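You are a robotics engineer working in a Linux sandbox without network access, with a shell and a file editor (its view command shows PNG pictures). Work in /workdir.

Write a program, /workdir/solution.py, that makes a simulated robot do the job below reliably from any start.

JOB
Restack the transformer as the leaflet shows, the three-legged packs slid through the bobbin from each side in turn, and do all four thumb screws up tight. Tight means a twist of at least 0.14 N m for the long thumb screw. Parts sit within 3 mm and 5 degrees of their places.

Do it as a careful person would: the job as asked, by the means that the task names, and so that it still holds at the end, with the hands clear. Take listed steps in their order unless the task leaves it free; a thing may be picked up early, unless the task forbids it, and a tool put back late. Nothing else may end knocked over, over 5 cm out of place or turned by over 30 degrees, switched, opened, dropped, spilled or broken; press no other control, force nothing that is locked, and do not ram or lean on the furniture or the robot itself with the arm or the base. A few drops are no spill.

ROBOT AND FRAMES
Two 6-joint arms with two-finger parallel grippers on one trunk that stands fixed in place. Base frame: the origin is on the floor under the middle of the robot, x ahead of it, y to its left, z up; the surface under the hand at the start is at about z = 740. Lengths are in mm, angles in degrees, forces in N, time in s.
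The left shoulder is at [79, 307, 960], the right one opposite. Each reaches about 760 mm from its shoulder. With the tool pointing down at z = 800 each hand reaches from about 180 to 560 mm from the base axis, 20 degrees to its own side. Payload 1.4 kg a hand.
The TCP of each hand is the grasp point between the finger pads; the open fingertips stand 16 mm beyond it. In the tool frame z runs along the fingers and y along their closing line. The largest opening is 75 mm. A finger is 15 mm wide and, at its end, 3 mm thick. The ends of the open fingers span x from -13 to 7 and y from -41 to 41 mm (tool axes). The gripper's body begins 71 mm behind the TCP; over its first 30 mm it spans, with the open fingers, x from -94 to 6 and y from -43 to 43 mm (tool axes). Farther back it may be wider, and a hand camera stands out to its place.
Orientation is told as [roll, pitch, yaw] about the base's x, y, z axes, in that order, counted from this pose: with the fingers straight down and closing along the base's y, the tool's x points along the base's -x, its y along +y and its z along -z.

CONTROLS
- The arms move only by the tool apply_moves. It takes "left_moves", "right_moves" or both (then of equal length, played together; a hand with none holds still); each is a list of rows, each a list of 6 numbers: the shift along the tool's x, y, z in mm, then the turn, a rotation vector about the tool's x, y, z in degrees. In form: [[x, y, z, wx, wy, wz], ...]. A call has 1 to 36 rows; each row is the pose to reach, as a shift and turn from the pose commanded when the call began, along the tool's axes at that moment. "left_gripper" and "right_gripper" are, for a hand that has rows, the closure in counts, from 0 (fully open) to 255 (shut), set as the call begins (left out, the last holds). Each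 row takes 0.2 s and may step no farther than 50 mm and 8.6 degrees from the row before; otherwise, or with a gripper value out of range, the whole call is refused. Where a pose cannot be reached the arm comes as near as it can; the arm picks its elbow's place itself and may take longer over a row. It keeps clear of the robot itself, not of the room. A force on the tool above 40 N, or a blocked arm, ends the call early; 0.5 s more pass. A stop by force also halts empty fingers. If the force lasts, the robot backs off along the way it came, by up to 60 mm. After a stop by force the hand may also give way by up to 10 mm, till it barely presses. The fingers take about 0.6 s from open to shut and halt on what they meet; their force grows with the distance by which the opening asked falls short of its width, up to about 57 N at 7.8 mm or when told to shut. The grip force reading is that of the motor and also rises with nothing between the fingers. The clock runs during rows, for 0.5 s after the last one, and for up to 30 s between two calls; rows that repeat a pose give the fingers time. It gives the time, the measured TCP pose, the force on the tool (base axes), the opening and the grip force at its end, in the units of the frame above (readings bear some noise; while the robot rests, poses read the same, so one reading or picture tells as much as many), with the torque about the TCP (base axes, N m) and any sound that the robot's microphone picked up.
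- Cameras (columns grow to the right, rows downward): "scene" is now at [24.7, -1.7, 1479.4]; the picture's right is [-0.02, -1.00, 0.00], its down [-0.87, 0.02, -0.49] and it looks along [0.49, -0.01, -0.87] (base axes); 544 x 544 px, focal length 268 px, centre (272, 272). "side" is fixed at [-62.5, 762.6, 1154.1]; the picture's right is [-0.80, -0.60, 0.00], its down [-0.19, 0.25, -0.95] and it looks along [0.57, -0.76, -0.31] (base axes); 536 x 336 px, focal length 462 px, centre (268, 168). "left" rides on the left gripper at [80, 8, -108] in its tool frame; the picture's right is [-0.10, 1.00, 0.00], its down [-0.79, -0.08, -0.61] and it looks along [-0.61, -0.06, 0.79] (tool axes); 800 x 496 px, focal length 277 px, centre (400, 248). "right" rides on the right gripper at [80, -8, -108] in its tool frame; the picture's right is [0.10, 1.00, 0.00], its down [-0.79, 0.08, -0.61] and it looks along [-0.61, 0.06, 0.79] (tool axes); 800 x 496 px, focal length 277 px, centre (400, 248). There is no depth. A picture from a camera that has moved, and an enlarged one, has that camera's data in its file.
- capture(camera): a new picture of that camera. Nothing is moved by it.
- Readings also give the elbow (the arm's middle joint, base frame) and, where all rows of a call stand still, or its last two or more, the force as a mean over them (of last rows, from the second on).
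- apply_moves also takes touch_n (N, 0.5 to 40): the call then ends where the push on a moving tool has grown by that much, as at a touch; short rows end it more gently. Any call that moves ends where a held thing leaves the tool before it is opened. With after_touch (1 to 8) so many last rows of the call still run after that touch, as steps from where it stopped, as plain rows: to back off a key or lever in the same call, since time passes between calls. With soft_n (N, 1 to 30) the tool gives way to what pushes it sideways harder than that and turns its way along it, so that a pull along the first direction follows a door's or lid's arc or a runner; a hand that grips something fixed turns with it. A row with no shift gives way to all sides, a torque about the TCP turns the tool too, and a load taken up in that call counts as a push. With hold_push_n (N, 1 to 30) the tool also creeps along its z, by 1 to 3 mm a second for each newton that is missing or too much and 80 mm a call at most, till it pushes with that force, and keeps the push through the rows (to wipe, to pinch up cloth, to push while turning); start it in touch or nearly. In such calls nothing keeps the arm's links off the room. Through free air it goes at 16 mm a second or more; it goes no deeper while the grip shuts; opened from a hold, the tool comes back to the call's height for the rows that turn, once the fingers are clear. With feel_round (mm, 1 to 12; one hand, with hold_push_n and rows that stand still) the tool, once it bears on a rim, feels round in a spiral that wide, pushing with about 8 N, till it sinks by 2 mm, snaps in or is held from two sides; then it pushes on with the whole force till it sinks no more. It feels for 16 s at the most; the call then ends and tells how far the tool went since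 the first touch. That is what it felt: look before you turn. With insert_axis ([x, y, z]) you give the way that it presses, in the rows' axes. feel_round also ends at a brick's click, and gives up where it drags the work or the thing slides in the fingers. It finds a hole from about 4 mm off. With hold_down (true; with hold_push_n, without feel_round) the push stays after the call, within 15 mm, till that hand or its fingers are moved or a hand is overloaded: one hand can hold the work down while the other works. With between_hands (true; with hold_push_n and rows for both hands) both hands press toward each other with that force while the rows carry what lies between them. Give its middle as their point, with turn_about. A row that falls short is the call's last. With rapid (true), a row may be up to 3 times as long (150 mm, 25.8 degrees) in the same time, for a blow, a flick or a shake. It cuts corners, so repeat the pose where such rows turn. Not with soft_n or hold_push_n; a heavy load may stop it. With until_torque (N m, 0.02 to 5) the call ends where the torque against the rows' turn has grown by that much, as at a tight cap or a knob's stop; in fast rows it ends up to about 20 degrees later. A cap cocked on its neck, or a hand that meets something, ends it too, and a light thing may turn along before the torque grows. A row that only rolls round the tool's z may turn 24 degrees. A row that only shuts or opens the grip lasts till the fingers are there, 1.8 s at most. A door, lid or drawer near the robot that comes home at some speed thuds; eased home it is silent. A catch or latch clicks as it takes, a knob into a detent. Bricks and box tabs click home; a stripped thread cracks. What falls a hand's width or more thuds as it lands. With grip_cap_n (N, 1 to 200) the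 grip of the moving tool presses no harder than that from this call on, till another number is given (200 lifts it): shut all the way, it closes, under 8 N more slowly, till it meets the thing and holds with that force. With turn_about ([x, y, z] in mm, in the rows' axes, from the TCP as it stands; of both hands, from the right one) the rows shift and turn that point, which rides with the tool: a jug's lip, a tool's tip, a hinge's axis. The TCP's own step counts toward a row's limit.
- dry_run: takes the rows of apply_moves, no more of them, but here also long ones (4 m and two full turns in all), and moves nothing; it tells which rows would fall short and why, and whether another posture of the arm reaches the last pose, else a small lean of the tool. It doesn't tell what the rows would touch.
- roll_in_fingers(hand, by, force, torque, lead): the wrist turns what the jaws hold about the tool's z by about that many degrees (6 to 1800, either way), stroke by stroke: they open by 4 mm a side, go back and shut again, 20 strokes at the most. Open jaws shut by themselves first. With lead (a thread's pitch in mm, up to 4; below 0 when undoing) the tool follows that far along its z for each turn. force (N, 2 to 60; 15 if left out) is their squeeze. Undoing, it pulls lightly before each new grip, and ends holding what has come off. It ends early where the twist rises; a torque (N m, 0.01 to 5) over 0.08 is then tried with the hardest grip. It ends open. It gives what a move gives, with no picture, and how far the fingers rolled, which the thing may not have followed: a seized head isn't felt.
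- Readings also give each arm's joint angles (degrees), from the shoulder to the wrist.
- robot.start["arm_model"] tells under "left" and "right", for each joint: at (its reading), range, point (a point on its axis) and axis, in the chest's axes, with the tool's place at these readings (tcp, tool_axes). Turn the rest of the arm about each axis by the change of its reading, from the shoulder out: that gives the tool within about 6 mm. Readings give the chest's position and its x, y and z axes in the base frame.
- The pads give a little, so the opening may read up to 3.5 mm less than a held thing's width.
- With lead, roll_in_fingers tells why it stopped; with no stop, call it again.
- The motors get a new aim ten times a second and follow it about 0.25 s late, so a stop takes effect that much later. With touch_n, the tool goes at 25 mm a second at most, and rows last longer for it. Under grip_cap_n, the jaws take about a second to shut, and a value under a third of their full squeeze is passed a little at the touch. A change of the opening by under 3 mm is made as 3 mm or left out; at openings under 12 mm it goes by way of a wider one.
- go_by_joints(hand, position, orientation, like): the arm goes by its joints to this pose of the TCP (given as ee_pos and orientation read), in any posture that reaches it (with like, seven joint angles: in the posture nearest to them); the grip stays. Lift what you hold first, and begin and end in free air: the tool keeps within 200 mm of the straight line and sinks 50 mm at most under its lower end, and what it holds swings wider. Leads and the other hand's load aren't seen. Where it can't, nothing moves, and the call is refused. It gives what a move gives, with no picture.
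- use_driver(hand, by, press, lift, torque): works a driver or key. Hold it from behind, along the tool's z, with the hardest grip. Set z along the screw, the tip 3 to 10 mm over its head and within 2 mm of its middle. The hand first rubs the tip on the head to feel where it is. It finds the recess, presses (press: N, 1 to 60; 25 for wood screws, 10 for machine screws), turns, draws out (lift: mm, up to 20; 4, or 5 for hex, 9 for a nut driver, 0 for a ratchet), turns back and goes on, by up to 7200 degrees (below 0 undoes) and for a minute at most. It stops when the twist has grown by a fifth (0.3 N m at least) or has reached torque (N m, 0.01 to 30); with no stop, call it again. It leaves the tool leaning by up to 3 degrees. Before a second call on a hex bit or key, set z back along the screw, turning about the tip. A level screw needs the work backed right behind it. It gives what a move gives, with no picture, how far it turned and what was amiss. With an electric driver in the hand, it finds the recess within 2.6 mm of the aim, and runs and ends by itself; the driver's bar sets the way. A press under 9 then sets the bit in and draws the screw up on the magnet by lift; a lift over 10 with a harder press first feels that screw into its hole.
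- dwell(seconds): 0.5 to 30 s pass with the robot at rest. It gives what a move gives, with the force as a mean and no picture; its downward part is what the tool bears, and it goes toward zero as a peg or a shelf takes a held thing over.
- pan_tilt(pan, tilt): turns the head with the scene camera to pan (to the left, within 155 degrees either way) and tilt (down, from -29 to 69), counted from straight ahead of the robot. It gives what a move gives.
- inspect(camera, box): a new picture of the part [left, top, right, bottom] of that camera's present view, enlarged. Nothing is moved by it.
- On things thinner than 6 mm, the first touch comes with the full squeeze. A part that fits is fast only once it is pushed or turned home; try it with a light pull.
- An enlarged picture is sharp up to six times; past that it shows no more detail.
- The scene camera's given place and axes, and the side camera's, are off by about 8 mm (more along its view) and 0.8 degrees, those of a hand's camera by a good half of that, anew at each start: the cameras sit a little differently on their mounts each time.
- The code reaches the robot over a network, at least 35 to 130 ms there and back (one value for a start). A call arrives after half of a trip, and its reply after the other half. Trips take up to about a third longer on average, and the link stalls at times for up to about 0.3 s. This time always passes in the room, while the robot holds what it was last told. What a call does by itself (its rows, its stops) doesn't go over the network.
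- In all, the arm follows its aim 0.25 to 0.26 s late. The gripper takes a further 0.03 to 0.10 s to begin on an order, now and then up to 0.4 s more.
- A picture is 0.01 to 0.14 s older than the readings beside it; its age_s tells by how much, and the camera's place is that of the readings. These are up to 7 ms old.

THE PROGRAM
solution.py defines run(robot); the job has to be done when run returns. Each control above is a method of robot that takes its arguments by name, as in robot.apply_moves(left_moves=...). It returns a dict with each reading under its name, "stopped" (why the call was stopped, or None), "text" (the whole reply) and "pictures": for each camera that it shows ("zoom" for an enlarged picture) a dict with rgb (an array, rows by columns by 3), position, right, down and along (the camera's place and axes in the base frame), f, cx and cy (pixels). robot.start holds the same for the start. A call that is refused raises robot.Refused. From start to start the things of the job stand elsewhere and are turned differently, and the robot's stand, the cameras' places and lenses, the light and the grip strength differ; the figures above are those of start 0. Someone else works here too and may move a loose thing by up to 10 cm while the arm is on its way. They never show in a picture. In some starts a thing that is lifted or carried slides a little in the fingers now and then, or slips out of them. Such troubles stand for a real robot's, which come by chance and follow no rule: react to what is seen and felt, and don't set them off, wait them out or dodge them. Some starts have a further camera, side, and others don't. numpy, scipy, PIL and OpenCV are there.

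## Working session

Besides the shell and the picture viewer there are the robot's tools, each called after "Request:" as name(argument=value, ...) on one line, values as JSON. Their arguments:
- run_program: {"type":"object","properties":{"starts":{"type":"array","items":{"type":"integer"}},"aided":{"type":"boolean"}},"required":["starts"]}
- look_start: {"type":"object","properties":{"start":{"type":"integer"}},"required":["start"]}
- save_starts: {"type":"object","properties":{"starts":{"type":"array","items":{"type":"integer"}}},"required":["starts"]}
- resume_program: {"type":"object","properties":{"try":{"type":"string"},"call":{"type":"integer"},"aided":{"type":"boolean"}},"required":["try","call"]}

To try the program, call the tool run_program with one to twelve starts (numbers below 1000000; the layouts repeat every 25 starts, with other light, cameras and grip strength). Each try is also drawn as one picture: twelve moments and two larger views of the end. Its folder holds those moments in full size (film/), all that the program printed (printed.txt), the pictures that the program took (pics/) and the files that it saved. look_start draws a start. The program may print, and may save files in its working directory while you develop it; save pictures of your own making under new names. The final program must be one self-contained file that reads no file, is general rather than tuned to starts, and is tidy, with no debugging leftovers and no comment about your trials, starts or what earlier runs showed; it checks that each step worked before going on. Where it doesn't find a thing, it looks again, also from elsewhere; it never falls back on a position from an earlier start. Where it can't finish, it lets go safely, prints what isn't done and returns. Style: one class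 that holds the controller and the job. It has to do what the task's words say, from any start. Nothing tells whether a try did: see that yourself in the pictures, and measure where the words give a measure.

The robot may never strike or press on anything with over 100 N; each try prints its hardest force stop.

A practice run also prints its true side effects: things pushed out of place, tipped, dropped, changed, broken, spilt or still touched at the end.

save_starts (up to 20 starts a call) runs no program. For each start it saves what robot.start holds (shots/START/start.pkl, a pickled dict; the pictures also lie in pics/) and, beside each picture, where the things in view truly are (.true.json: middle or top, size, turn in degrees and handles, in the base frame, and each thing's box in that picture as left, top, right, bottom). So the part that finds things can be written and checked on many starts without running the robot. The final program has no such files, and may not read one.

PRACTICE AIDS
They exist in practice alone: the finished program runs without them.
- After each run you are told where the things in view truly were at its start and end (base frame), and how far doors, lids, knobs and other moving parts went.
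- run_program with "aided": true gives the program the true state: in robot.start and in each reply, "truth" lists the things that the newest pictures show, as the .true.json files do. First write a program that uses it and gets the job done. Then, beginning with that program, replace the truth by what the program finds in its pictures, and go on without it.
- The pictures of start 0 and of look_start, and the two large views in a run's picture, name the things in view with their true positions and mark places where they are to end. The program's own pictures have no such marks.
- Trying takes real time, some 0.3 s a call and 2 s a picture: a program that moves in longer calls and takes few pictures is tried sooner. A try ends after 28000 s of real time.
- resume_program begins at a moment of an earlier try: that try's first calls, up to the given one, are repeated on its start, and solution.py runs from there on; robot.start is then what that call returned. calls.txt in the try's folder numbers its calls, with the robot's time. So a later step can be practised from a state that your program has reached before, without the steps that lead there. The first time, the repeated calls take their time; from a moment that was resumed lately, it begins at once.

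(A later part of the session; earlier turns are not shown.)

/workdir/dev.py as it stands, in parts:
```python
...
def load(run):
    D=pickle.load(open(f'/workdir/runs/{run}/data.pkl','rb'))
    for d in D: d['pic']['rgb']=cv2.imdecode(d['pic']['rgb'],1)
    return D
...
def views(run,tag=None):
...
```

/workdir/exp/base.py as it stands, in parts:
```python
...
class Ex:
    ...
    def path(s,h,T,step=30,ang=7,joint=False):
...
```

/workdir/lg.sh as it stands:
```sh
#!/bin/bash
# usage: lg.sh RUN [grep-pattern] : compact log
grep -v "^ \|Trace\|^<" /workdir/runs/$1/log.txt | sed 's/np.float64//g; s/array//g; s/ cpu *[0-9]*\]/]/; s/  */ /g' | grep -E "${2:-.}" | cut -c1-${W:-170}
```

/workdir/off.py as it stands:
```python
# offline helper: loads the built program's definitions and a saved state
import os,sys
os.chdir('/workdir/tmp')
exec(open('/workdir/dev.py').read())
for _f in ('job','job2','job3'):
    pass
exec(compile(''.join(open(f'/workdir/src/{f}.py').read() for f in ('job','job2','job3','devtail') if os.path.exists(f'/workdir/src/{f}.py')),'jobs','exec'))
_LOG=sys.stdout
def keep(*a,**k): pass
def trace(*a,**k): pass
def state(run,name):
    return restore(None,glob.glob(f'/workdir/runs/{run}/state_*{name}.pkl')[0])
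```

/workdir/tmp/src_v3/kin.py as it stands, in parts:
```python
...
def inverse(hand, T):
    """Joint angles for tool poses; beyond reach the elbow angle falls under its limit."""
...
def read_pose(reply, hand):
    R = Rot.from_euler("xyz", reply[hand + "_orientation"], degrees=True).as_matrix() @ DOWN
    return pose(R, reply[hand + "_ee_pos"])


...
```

```bash
cd /workdir; cat > t42.py <<'EOF'
exec(open('/workdir/off.py').read())
for v in views('031_start11'):
    if v['call']>=419: print(v['tag'],v['call'],v['reply']['right_joint angles'],v['reply']['right_ee_pos'],v['reply']['right_orientation'], inverse('right',read_pose(v['reply'],'right')))
EOF
python3 t42.py; tail -c 1500 runs/031_start11/printed.txt; ls runs/031_start11 | head -40; python3 - <<'EOF'
import pickle
s=pickle.load(open('/workdir/shots/0/start.pkl','rb')) if __import__('os').path.exists('/workdir/shots/0/start.pkl') else None
print(s['arm_model']['right'] if s else None)
EOF
```

```text
left 419 [27.6, 21.8, 0.0, 134.3, -51.9, 74.1, -8.6] [476.6, -38.3, 905.5] [-18.4, -75.6, 62.8] [ 27.6   21.84 134.21 -51.86  74.23  -8.57]
left 419 [27.6, 21.8, 0.0, 134.3, -51.9, 74.1, -8.6] [476.6, -38.3, 905.5] [-18.4, -75.6, 62.8] [ 27.6   21.84 134.21 -51.86  74.23  -8.57]
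notice 433 [-43.5, 12.9, 0.0, 85.3, 77.7, 91.4, -27.7] [266.7, -530.1, 999.8] [-3.1, -2.9, -15.8] [-43.52  13.    85.2   77.79  91.4  -27.69]
look 436 [38.3, 0.4, 0.0, 163.3, 9.6, 121.4, -97.2] [275.2, -287.9, 814.5] [-3.4, 31.9, 132.7] [ 38.33   0.43 163.27   9.61 121.43 -97.23]
ints(hand=hand, position=self.reply[hand + "_ee_pos"],
                 ~~~~~~~~~~~~~~~~~~~~~~~^^^^^^^^^^^^^^^^^^^^^^^^^^^^^^^^^^^^^^^^^^^^^^^^^^
                                         orientation=self.reply[hand + "_orientation"])
                                         ^^^^^^^^^^^^^^^^^^^^^^^^^^^^^^^^^^^^^^^^^^^^^^
  File "solution.py", line 2211, in call
    raise Enough()
<run_path>.Enough

calls.txt
film
film.png
log.txt
pics
printed.txt
solution.py
state_0045_p1.pkl
state_0068_p2.pkl
state_0094_p3.pkl
state_0125_p4.pkl
state_0153_p5.pkl
state_0185_p6.pkl
state_0208_p7.pkl
state_0240_p8.pkl
state_0259_p9.pkl
state_0291_p10.pkl
state_0303_p11.pkl
state_0329_p12.pkl
state_0384_p13.pkl
state_0419_p14.pkl
views.pkl
{'at': [6.59, 12.73, 0.0, 92.28, 74.69, 89.57, 6.14], 'range': [[-148.0, 173.0], [-88.0, 118.0], [0.0, 0.0], [2.0, 175.0], [-88.0, 88.0], [2.0, 178.0], [-118.0, 118.0]], 'point': [[60.0, -300.0, -40.9], [79.9, -297.7, 0.0], [79.9, -297.7, 0.0], [137.7, -291.0, 257.5], [388.2, -262.1, 252.0], [427.8, -257.5, 178.2], [388.7, -261.8, 142.7]], 'axis': [[0.0, 0.0, 1.0], [-0.1148, 0.9934, 0.0], [0.0, 0.0, 0.0], [-0.1148, 0.9934, 0.0], [-0.1148, 0.9934, 0.0], [-0.9934, -0.1148, -0.0051], [0.0042, 0.008, -1.0]], 'slides': [False, False, False, False, False, False, False], 'tcp': [345.2, -261.0, 11.5], 'tool_axes': [[-1.0, -0.0079, -0.0042], [-0.0079, 0.9999, 0.008], [0.0042, 0.008, -1.0]]}
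```

```bash
cd /workdir; for n in 0 2; do echo == $n; W=130 ./lg.sh 031_start$n "TROUBLE|STEP|ASIDE|CHECK|STOP|SOUND|COURSE|TWIST" | sed 's/\[.thum.*//; s/\[.[a-z][a-z][a-z][a-z] .*//' | grep -v CHECK; done
```

```text
== 0
[ 215 c 45 t 88] STEP bobbin left 0.7 [-104.13 38.57 1.08 -0.89 -1.59 75.38] [-29. 37. 97. 38. 114. 73.] [-34. 51. 69. 38. 74. -32
[ 315 c 77 t 128] STEP straight pack left 1.9 [-93.98 256.18 -12.76 -5.24 -0.47 -0.35] [ 3. 34. 108. 40. 115. 93.] [-27. 60. 55. 5
[ 399 c 102 t 159] STEP three-legged pack right 2.2 [ -94.24 -166.17 -12.43 0.51 0.16 -179.88] [ 15. 33. 112. 24. 56. -70.] [ 29. 
[ 504 c 135 t 204] STEP straight pack right 2.3 [ 10.47 -255.53 -11.91 3.39 -0.49 0.29] [ 1. 52. 76. 50. 54. -87.] [ 29. 60. 56. 4
[ 606 c 170 t 249] STEP three-legged pack left 1.9 [-95.05 165.8 -10.88 0.29 -0.11 -0.06] [-11. 33. 110. 33. 114. 77.] [-27. 58. 5
[ 709 c 199 t 289] STEP straight pack left 1.9 [ 10.94 255.79 -12.04 -3.61 -0.01 -0.02] [ 2. 55. 70. 58. 115. 92.] [-27. 59. 54. 5
[ 756 c 220 t 314] STEP three-legged pack right 2.3 [ 7.55 -163.52 -11.58 -0.27 0.17 -179.53] [ 12. 53. 76. 43. 55. -74.] [ 29. 60
[ 952 c 260 t 391] TROUBLE no hand can take a straight pack 
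[ 971 c 270 t 398] STEP straight pack right 2.2 [ -94.41 -256.08 -12.36 -5.65 -0.32 0.1 ] [ 5. 32. 112. 33. 63. -82.] [ 29. 58. 56
[1094 c 300 t 440] STEP three-legged pack left 2.1 [ 11.32 166.37 -12.92 0.14 -0.62 -0.21] [ -8. 53. 73. 50. 114. 80.] [-27. 57. 5
[1248 c 340 t 496] STEP bracket left 1.4 [ 19.18 410.34 -27.14 -11.51 9.81 80.82] [ 18. 57. 67. 50. 81. -64.] [-30. 49. 70. 41. 78
[1460 c 390 t 563] STEP bracket right 1.2 [ -2.29 -378.26 -21.26 0.02 -0.67 111.86] [ 0. 41. 99. 25. 119. 67.] [ 37. 47. 76. 28. 1
[1611 c 424 t 610] ASIDE thumb screw right 3.9 [ 126.97 -50.31 -15.94 100.82 12.32 -134.79] [27. 68. 53. 17. 97. 12.] [ 44. 37. 12
[1675 c 443 t 643] STEP thumb screw left 1.2 [-125.6 29.14 -13.03 82.96 47.55 -95.92] [-45. 46. 90. 47. 83. 73.] [-26. 41. 117. -5
[1982 c 504 t 715] TROUBLE a screw doesn't stand in its hole 
[2009 c 514 t 725] ASIDE thumb screw right 5.7 [ 96.81 -7.45 -13.08 -19.26 96.76 16.7 ] [27. 73. 41. 30. 81. 15.] [ 44. 37. 123. -
[2037 c 519 t 741] ASIDE thumb screw right 6.6 [ 142.5 -125.55 -15. 84.02 31.08 -117.74] [ 15. 66. 57. 17. 72. -17.] [ 44. 37. 124
[2063 c 522 t 752] ASIDE thumb screw right 5.8 [ 138.77 -126.79 -13. 85.32 29.7 -118.79] [ 16. 74. 38. 36. 77. -16.] [ 44. 37. 116
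[2164 c 540 t 797] STEP thumb screw left 0.9 [-124.26 30.5 -11.5 85.62 35.04 -84.46] [-45. 46. 90. 47. 83. 74.] [-26. 41. 117. -52
[2326 c 566 t 840] TROUBLE the screw doesn't show in the fingers 
[2402 c 585 t 865] STEP thumb screw left 1.3 [-123.83 29.65 -10.39 -9.61 80.85 36.18] [-29. 50. 82. 52. 94. -59.] [-27. 40. 116. -
[3157 c 676 t 966] TROUBLE a bracket doesn't lie in its place 
[3221 c 695 t 990] STEP bracket right 3.4 [ 11.01 -22.2 31.81 0.95 -9.71 -175.03] [ 38. 52. 67. 34. 111. 28.] [ 37. 48. 75. 29. 10
[3539 c 723 t1032] TROUBLE a bracket doesn't come to its place 
[3621 c 743 t1049] STEP bracket right 1.5 [-114.24 -91.88 -17.84 3.73 -10.54 -149.64] [ 38. 31. 115. 8. 99. 6.] [ 35. 54. 60. 44. 
[3665 c 754 t1069] STEP bracket right 1.6 [-105.53 -87.77 -20.91 -2.08 -1.59 -150.05] [ 34. 33. 114. 7. 91. 6.] [ 36. 52. 65. 39. 
[3688 c 761 t1084] TROUBLE no hand can take a bracket 
[3721 c 773 t1104] TROUBLE no hand can take a bracket 
== 2
[ 231 c 40 t 94] STEP bobbin left 0.6 [-89.1 85.3 3.87 -0.05 0.48 4.22] [-30. 30. 110. 20. 76. -29.] [-33. 52. 67. 40. 76. -28.]
[ 370 c 81 t 146] STEP straight pack left 2.1 [ 10.06 256.32 -10.76 -3.46 0.1 0.52] [ -7. 57. 66. 63. 65. -95.] [-23. 58. 62. 50. 
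[ 475 c 110 t 188] STEP three-legged pack right 2.9 [ -94.29 -166.18 -12.25 -0.56 -0.26 179.98] [ 14. 38. 105. 33. 57. -71.] [ 29.
[ 577 c 142 t 231] STEP straight pack right 2.9 [ -95.64 -255.05 -9.9 -1.39 -0.43 0.08] [ 2. 38. 104. 42. 55. -86.] [ 27. 67. 44. 
[ 645 c 165 t 263] STEP three-legged pack left 2.0 [-95.21 166.46 -11.13 -0.5 -0.3 -0.35] [-10. 34. 109. 35. 116. 82.] [-26. 61. 5
[ 738 c 194 t 303] STEP straight pack left 2.1 [-94.46 255.8 -11.89 -5.95 -0.46 -0.28] [ -5. 34. 108. 41. 73. -92.] [-25. 59. 55. 
[ 857 c 230 t 359] STEP three-legged pack right 3.0 [ 10.11 -165.73 -11.35 1.23 -1.16 -179.88] [ 9. 58. 69. 50. 48. -77.] [ 26. 62
[ 940 c 255 t 397] TROUBLE a three-legged pack sticks in the bobbin 
[ 984 c 270 t 417] STEP three-legged pack right 3.6 [-126.16 -91.33 -16.39 0.57 -0.59 120.46] [ 35. 29. 132. -18. 92. 6.] [ 27. 62
[1145 c 303 t 463] STEP straight pack right 4.8 [ 10.8 -255.38 -11.57 3.83 0.94 -0.12] [ -1. 62. 61. 64. 47. -90.] [ 26. 62. 50. 5
[1212 c 325 t 489] STEP three-legged pack left 2.2 [ 10.5 166. -11.81 0.53 -0.45 -0.07] [ -8. 54. 71. 52. 116. 84.] [-26. 59. 53. 
[1381 c 364 t 543] STEP bracket right 2.3 [ 6. -406.36 -25.51 1.69 13.67 -14.25] [ -7. 39. 106. 6. 94. 8.] [ 45. 52. 73. 22. 121. 
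[1398 c 370 t 554] STEP bracket right 4.1 [ 16.57 -412.25 -35.66 -0.23 -1.44 -8.77] [ -9. 43. 109. -8. 89. 2.] [ 42. 59. 56. 37. 1
[1512 c 407 t 605] STEP bracket left 1.3 [ -75.13 317.43 -20.31 -0.77 1.83 -127.66] [ -2. 31. 118. 13. 62. -46.] [-37. 50. 70. 34.
[1594 c 434 t 643] STEP thumb screw right 0.4 [-155.69 -330.05 -10.51 40.45 63.04 -56.87] [ -6. 30. 117. 37. 91. 61.] [ 27. 43. 11
[1773 c 476 t 700] STEP thumb screw right 1.3 [ -22.02 -273.91 -12.1 -45.41 75.04 50.9 ] [ 13. 63. 58. 68. 94. -48.] [ 30. 43. 115
[1916 c 510 t 752] STEP thumb screw right 5.4 [ 40.17 -298.32 -14.19 26.83 76.85 -31.86] [-3. 66. 51. 58. 79. 36.] [ 26. 51. 103. 
[1942 c 518 t 771] STEP thumb screw right 4.5 [ 38.68 -297.34 -10.82 27.16 77.3 -31.92] [-3. 65. 53. 57. 79. 36.] [ 26. 52. 103. -
[2106 c 552 t 812] ASIDE thumb screw right 6.2 [ 80.73 -265.07 -14.43 -47.83 71.9 54.82] [ -6. 62. 65. 38. 43. -63.] [ 42. 38. 121
[2199 c 572 t 855] STEP thumb screw right 1.3 [-124.98 -90.32 -11.86 9.77 75.78 12.3 ] [30. 59. 65. 66. 87. 32.] [ 26. 37. 116. -3
[2542 c 674 t 977] COURSE left -33 40.0 -105.0 [-27.5 -22. ]
[3219 c 736 t1130] TWIST [0.05 0.04 0.04 0.04 0.08] 0.09 0
[3376 c 752 t1155] TWIST [0.05 0.04 0.04 0.04 0.08] 0.04 0
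[3525 c 768 t1180] TWIST [0.05 0.04 0.04 0.04 0.08] 0.07 0
[3658 c 784 t1205] TWIST [0.05 0.04 0.04 0.04 0.08] 0.08 0
[3661 c 785 t1206] TROUBLE a screw doesn't get tight 
[3670 c 790 t1212] COURSE left -42 25.0 -90.0 [ 27.5 -22. ]
[4305 c 856 t1372] TWIST [ 0.05 0.05 0.04 -0.01 -0.01] 0.05 0
[4356 c 864 t1385] TWIST [ 0.05 0.05 0.04 -0.01 -0.01] 0.25 2
[4363 c 867 t1388] COURSE left -42 40.0 -90.0 [27.5 22. ]
```

```bash
cd /workdir; for n in 3 5; do echo == $n; W=130 ./lg.sh 031_start$n "TROUBLE|STEP|ASIDE|CHECK|STOP|SOUND|COURSE|TWIST" | sed 's/\[.thum.*//; s/\[.[a-z][a-z][a-z][a-z] .*//' | grep -v CHECK; done
```

```text
== 3
[ 225 c 41 t 91] STEP bobbin left 0.7 [-103.5 19.22 2.38 -0.32 -0.11 76.66] [-30. 39. 93. 40. 117. 72.] [-33. 52. 69. 39. 78. -29.
[ 266 c 50 t 104] STEP bobbin left 0.6 [-121.43 103.08 1.07 0.01 -0.03 70.44] [-20. 33. 105. 43. 118. 90.] [-33. 51. 69. 39. 78. -
[ 385 c 83 t 152] STEP straight pack left 2.0 [ 10.78 255.76 -11.98 -4.41 0.05 0.01] [ 4. 54. 71. 57. 118. 95.] [-26. 60. 57. 55. 
[ 446 c 103 t 179] STEP three-legged pack right 2.8 [ -95. -165.9 -10.93 -0.07 0.63 -179.97] [ 15. 37. 106. 32. 58. -71.] [ 29. 68
[ 565 c 134 t 222] STEP straight pack right 2.9 [ -96.23 -254.8 -8.91 -1.43 0.41 -0.23] [ -0. 40. 103. 44. 49. -90.] [ 25. 64. 54.
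[ 692 c 164 t 265] TROUBLE a straight pack doesn't come to its place 
[ 741 c 179 t 284] STEP straight pack right 2.8 [ 10. -254.91 -10.68 4.15 0.6 -0.03] [ -1. 60. 65. 61. 49. -91.] [ 27. 63. 54. 49.
[ 855 c 217 t 335] STEP three-legged pack left 1.9 [-95.31 165.9 -10.3 0.47 0.18 0.02] [-13. 34. 107. 35. 110. 77.] [-28. 63. 48. 
[ 970 c 252 t 384] STEP straight pack left 1.9 [-94.4 256.11 -11.93 -6.35 -0.15 -0.09] [ 5. 34. 108. 40. 118. 96.] [-26. 60. 53. 5
[1095 c 283 t 425] STEP three-legged pack right 3.0 [ 13.41 -164.41 -10.47 -0.67 -1.03 179.93] [ 9. 58. 69. 49. 50. -77.] [ 27. 62
[1279 c 334 t 498] TROUBLE a three-legged pack sticks in the bobbin 
[1342 c 349 t 521] STEP three-legged pack right 3.1 [-127.4 16.2 -12.32 0.65 0.62 89.81] [ 54. 43. 100. 14. 123. 47.] [ 27. 61. 57
[1423 c 364 t 552] STOP stopped in row 5 (right hand): the held thing left the tool; the commanded pose is now the measured one 0.
[1423 c 364 t 552] TROUBLE the right arm was stopped: stopped in row 5 (right hand): the held thing left the tool; the commanded p
[1439 c 372 t 560] STEP three-legged pack right 3.2 [-20.66 -54.53 -2.41 0.19 0.18 171.5 ] [ 23. 51. 83. 26. 56. -49.] [ 27. 62. 5
[1566 c 405 t 605] STEP straight pack right 3.3 [-122.49 -87.47 -15.48 1.4 0.16 -60.08] [ 36. 29. 130. -18. 93. 6.] [ 26. 61. 54. 
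[1660 c 431 t 640] STEP three-legged pack left 2.1 [ 10.62 166.24 -11.72 0.55 -0.07 -0. ] [ -7. 54. 73. 51. 118. 83.] [-26. 57. 57
[1884 c 477 t 707] STEP bracket left 1.5 [-94.21 354.86 -24.71 -0.61 -0.16 -72.49] [ 16. 38. 103. 40. 110. 89.] [-28. 54. 59. 52. 
[2022 c 507 t 750] ASIDE bracket right 2.2 [ -10.39 -366.5 -22.36 -1.14 -0.72 35.27] [ -2. 51. 80. 46. 85. -36.] [ 37. 43. 93. 42.
[2124 c 527 t 785] STEP bracket left 1.8 [-123.48 -90.42 -21.35 -0.11 -0.21 90.09] [-42. 44. 96. 17. 116. 43.] [-37. 49. 73. 31. 7
[2210 c 551 t 823] STEP thumb screw right 1.0 [ 40.16 -320.88 -11.85 71.37 58.34 -82.1 ] [-6. 64. 57. 64. 85. 97.] [ 27. 44. 112. 
[2435 c 584 t 872] STEP thumb screw right 3.9 [ -15.57 -207.59 -14.55 -93.9 40.66 104.13] [ 25. 49. 88. 43. 104. -108.] [ 31. 39. 
[2617 c 615 t 921] TROUBLE a screw doesn't stand in its hole 
[2649 c 621 t 932] ASIDE thumb screw left 4.5 [115.62 29.79 -11.13 62.71 66.23 -69.94] [-16. 69. 50. 33. 126. 66.] [-44. 38. 114. 
[2732 c 639 t 970] STEP thumb screw right 1.0 [-123.63 -90.45 -10.13 42.57 73.68 -48.98] [26. 46. 91. 49. 84. 87.] [ 31. 42. 115. 
[2835 c 656 t 998] TROUBLE a bracket doesn't lie in its place 
[2899 c 669 t1021] ASIDE bracket right 3.0 [ 34.22 -45.16 -8.35 2.49 5.17 -138.34] [26. 53. 80. 10. 78. -9.] [ 41. 40. 108. -0. 79
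[2961 c 678 t1057] TROUBLE no hand can take a bracket 
[3115 c 713 t1148] TROUBLE a bracket is nowhere to be seen 
[3216 c 732 t1201] TROUBLE no hand can take a bracket 
[3372 c 767 t1294] TROUBLE a bracket is nowhere to be seen 
== 5
[ 227 c 49 t 91] STEP bobbin left 0.1 [ 34.78 109.04 2.02 -0.08 -0.17 89.75] [-11. 39. 94. 49. 98. 80.] [-25. 37. 93. 44. 84. -23.
[ 314 c 76 t 126] STEP straight pack left 0.7 [-94.5 255.99 -12.17 -7.37 0.15 -0.05] [ 28. 29. 123. 37. 94. -60.] [-28. 41. 93. 49
[ 388 c 97 t 157] STEP three-legged pack right 1.7 [ 9.43 -165.66 -10.21 0.41 0.35 -179.93] [ 31. 36. 106. 14. 63. -55.] [ 48. 51.
[ 492 c 128 t 199] STEP straight pack right 1.5 [ 9.84 -255.41 -11.14 -0.38 -0.2 0.09] [ 23. 32. 110. 21. 67. -66.] [ 49. 53. 68. 
[ 543 c 147 t 224] STEP three-legged pack left 0.8 [-95.21 165.44 -10.52 0.49 0.13 0.02] [ -9. 20. 133. 31. 91. 82.] [-29. 41. 91.
[ 631 c 174 t 263] STEP straight pack left 0.6 [ 10.87 255.98 -12.27 -6.26 0.59 0.32] [ 21. 44. 94. 49. 94. -68.] [-28. 40. 91. 53
[ 703 c 193 t 296] STEP three-legged pack left 1.8 [ 10.24 165.79 -11.51 0.38 -0.08 -0.08] [-14. 42. 101. 45. 75. 77.] [ -15. 35. 
[ 798 c 222 t 335] STEP straight pack right 1.6 [ -95.69 -255.15 -9.5 0.3 0.34 -0.01] [ 31. 16. 136. 10. 69. -58.] [ 49. 52. 65. 3
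[ 891 c 248 t 373] STEP three-legged pack left 3.8 [ -96.86 -163.92 -10.5 -0.38 2.71 -179.72] [-57. 60. 62. 67. 85. 34.] [ -17. 33
[1077 c 289 t 437] STEP bracket right 4.4 [-110.06 -374.79 -22.38 0.82 0.48 105.27] [ -1. 17. 139. 31. 60. -110.] [ 61. 64. 40. 51
[1092 c 294 t 449] ASIDE bracket left 0.9 [ -40.64 427.15 -34.34 0.11 -0.21 -146.13] [36. 52. 80. 49. 89. 4.] [-50. 32. 114. 37. 9
[1140 c 310 t 479] STEP bracket left 1.0 [-111.24 -59.9 -22.09 0.15 -0. 59.7 ] [-36. 30. 118. 37. 87. -94.] [-19. 41. 84. 57. 88. 
[1401 c 374 t 566] STEP bracket right 1.6 [-119.66 -371.24 -20.85 4.33 0.7 105.44] [ 20. 10. 143. 24. 110. 93.] [ 53. 56. 54. 52. 
[1480 c 394 t 594] ASIDE thumb screw right 3.7 [ 165.85 -310.94 -24.37 -32.76 89.06 31.16] [ 13. 53. 77. 22. 79. -27.] [ 51. 28. 1
[1536 c 403 t 622] ASIDE thumb screw right 5.7 [ 108.11 -316.56 -12.43 -15.26 79.94 17.99] [ 12. 48. 83. 37. 100. 79.] [56. 45. 89
[1621 c 421 t 667] STEP thumb screw right 1.2 [-109.72 -89.66 -10.66 -85.61 35.31 84.65] [ 65. 49. 82. 47. 97. -56.] [ 40. 39. 118
[1748 c 453 t 710] ASIDE thumb screw right 5.3 [ 156.29 -318.05 -22.16 -36.4 96.62 30.2 ] [ 8. 56. 70. 32. 67. -26.] [ 60. 29. 133
[1782 c 460 t 730] ASIDE thumb screw right 3.6 [ 152.51 -323.64 -16.3 -37.51 98.32 30.08] [ 13. 55. 71. 33. 83. -29.] [ 60. 30. 12
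[1830 c 472 t 754] ASIDE thumb screw right 6.7 [ 161.49 -201.39 -25.05 45.72 90.71 -39.32] [ 24. 61. 62. 26. 82. -11.] [ 63. 32. 1
[1878 c 484 t 782] ASIDE thumb screw right 3.8 [ 155.44 -317.47 -16.93 -36.53 97.56 29.65] [ 14. 55. 69. 34. 83. -28.] [ 60. 30. 1
[1926 c 493 t 801] ASIDE thumb screw right 3.6 [ 152.48 -321.79 -16.3 -37. 98.58 29.4 ] [ 13. 54. 71. 33. 83. -28.] [ 59. 30. 126.
[1960 c 499 t 815] ASIDE thumb screw right 6.6 [ 160.58 -207.81 -24.4 45.94 90.52 -39.62] [ 23. 60. 64. 25. 81. -11.] [ 63. 32. 11
[1984 c 502 t 827] ASIDE thumb screw right 6.7 [ 157.93 -201.81 -25.1 78.5 54.34 -88.16] [ 24. 64. 54. 37. 73. -43.] [ 60. 37. 104
[2047 c 519 t 865] STEP thumb screw left 2.0 [-110.17 -60.91 -12.72 82.98 47.95 -95.88] [-53. 37. 108. 41. 83. 68.] [ -3. 21. 155.
[2204 c 550 t 913] ASIDE thumb screw right 4.2 [ 153.24 -320.5 -19.49 -37.68 100.07 29.09] [ 8. 55. 72. 31. 68. -24.] [ 73. 35. 11
[2238 c 557 t 932] ASIDE thumb screw right 2.8 [ 149.29 -325.09 -14.96 -39.59 100.72 30.3 ] [ 13. 54. 72. 33. 82. -31.] [ 70. 34. 
[2266 c 563 t 944] ASIDE thumb screw right 2.9 [ 151.08 -321.83 -15.51 -38.73 97.76 31.47] [ 13. 54. 71. 34. 82. -31.] [ 69. 34. 1
[2290 c 569 t 957] ASIDE thumb screw right 4.3 [ 153.91 -319.7 -19.68 -34.07 102.25 26.41] [ 8. 54. 75. 27. 69. -20.] [ 74. 35. 11
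[2315 c 575 t 970] ASIDE thumb screw right 2.9 [ 149.36 -324.76 -15.19 -40.29 102.27 29.56] [ 13. 54. 72. 33. 82. -30.] [ 71. 34. 
[2343 c 581 t 983] ASIDE thumb screw right 4.5 [ 154.45 -319.07 -20.2 -38.57 100.7 29.05] [ 8. 55. 72. 30. 68. -25.] [ 73. 35. 119
[2369 c 587 t 996] ASIDE thumb screw right 4.2 [ 154.19 -320.13 -19.19 -37.99 97.4 30.54] [ 7. 56. 71. 32. 67. -27.] [ 72. 35. 118
[2410 c 598 t1021] STOP None 0 degrees)
[2410 c 598 t1021] TROUBLE the right arm was stopped: None 
[2421 c 603 t1026] STOP None 0 degrees)
[2421 c 603 t1026] TROUBLE the right arm was stopped: None 
[2472 c 623 t1043] STEP thumb screw left 2.0 [-105.99 -63.52 -11.64 -50.08 66.17 36.7 ] [-45. 32. 113. 37. 98. 77.] [ 4. 55. 94. 5
[2570 c 643 t1088] TROUBLE the screw doesn't show in the fingers 
[2578 c 646 t1091] TROUBLE no free way for the left hand 
[2584 c 648 t1094] TROUBLE no free way for the left hand 
[2592 c 650 t1096] TROUBLE no free way for the left hand 
```

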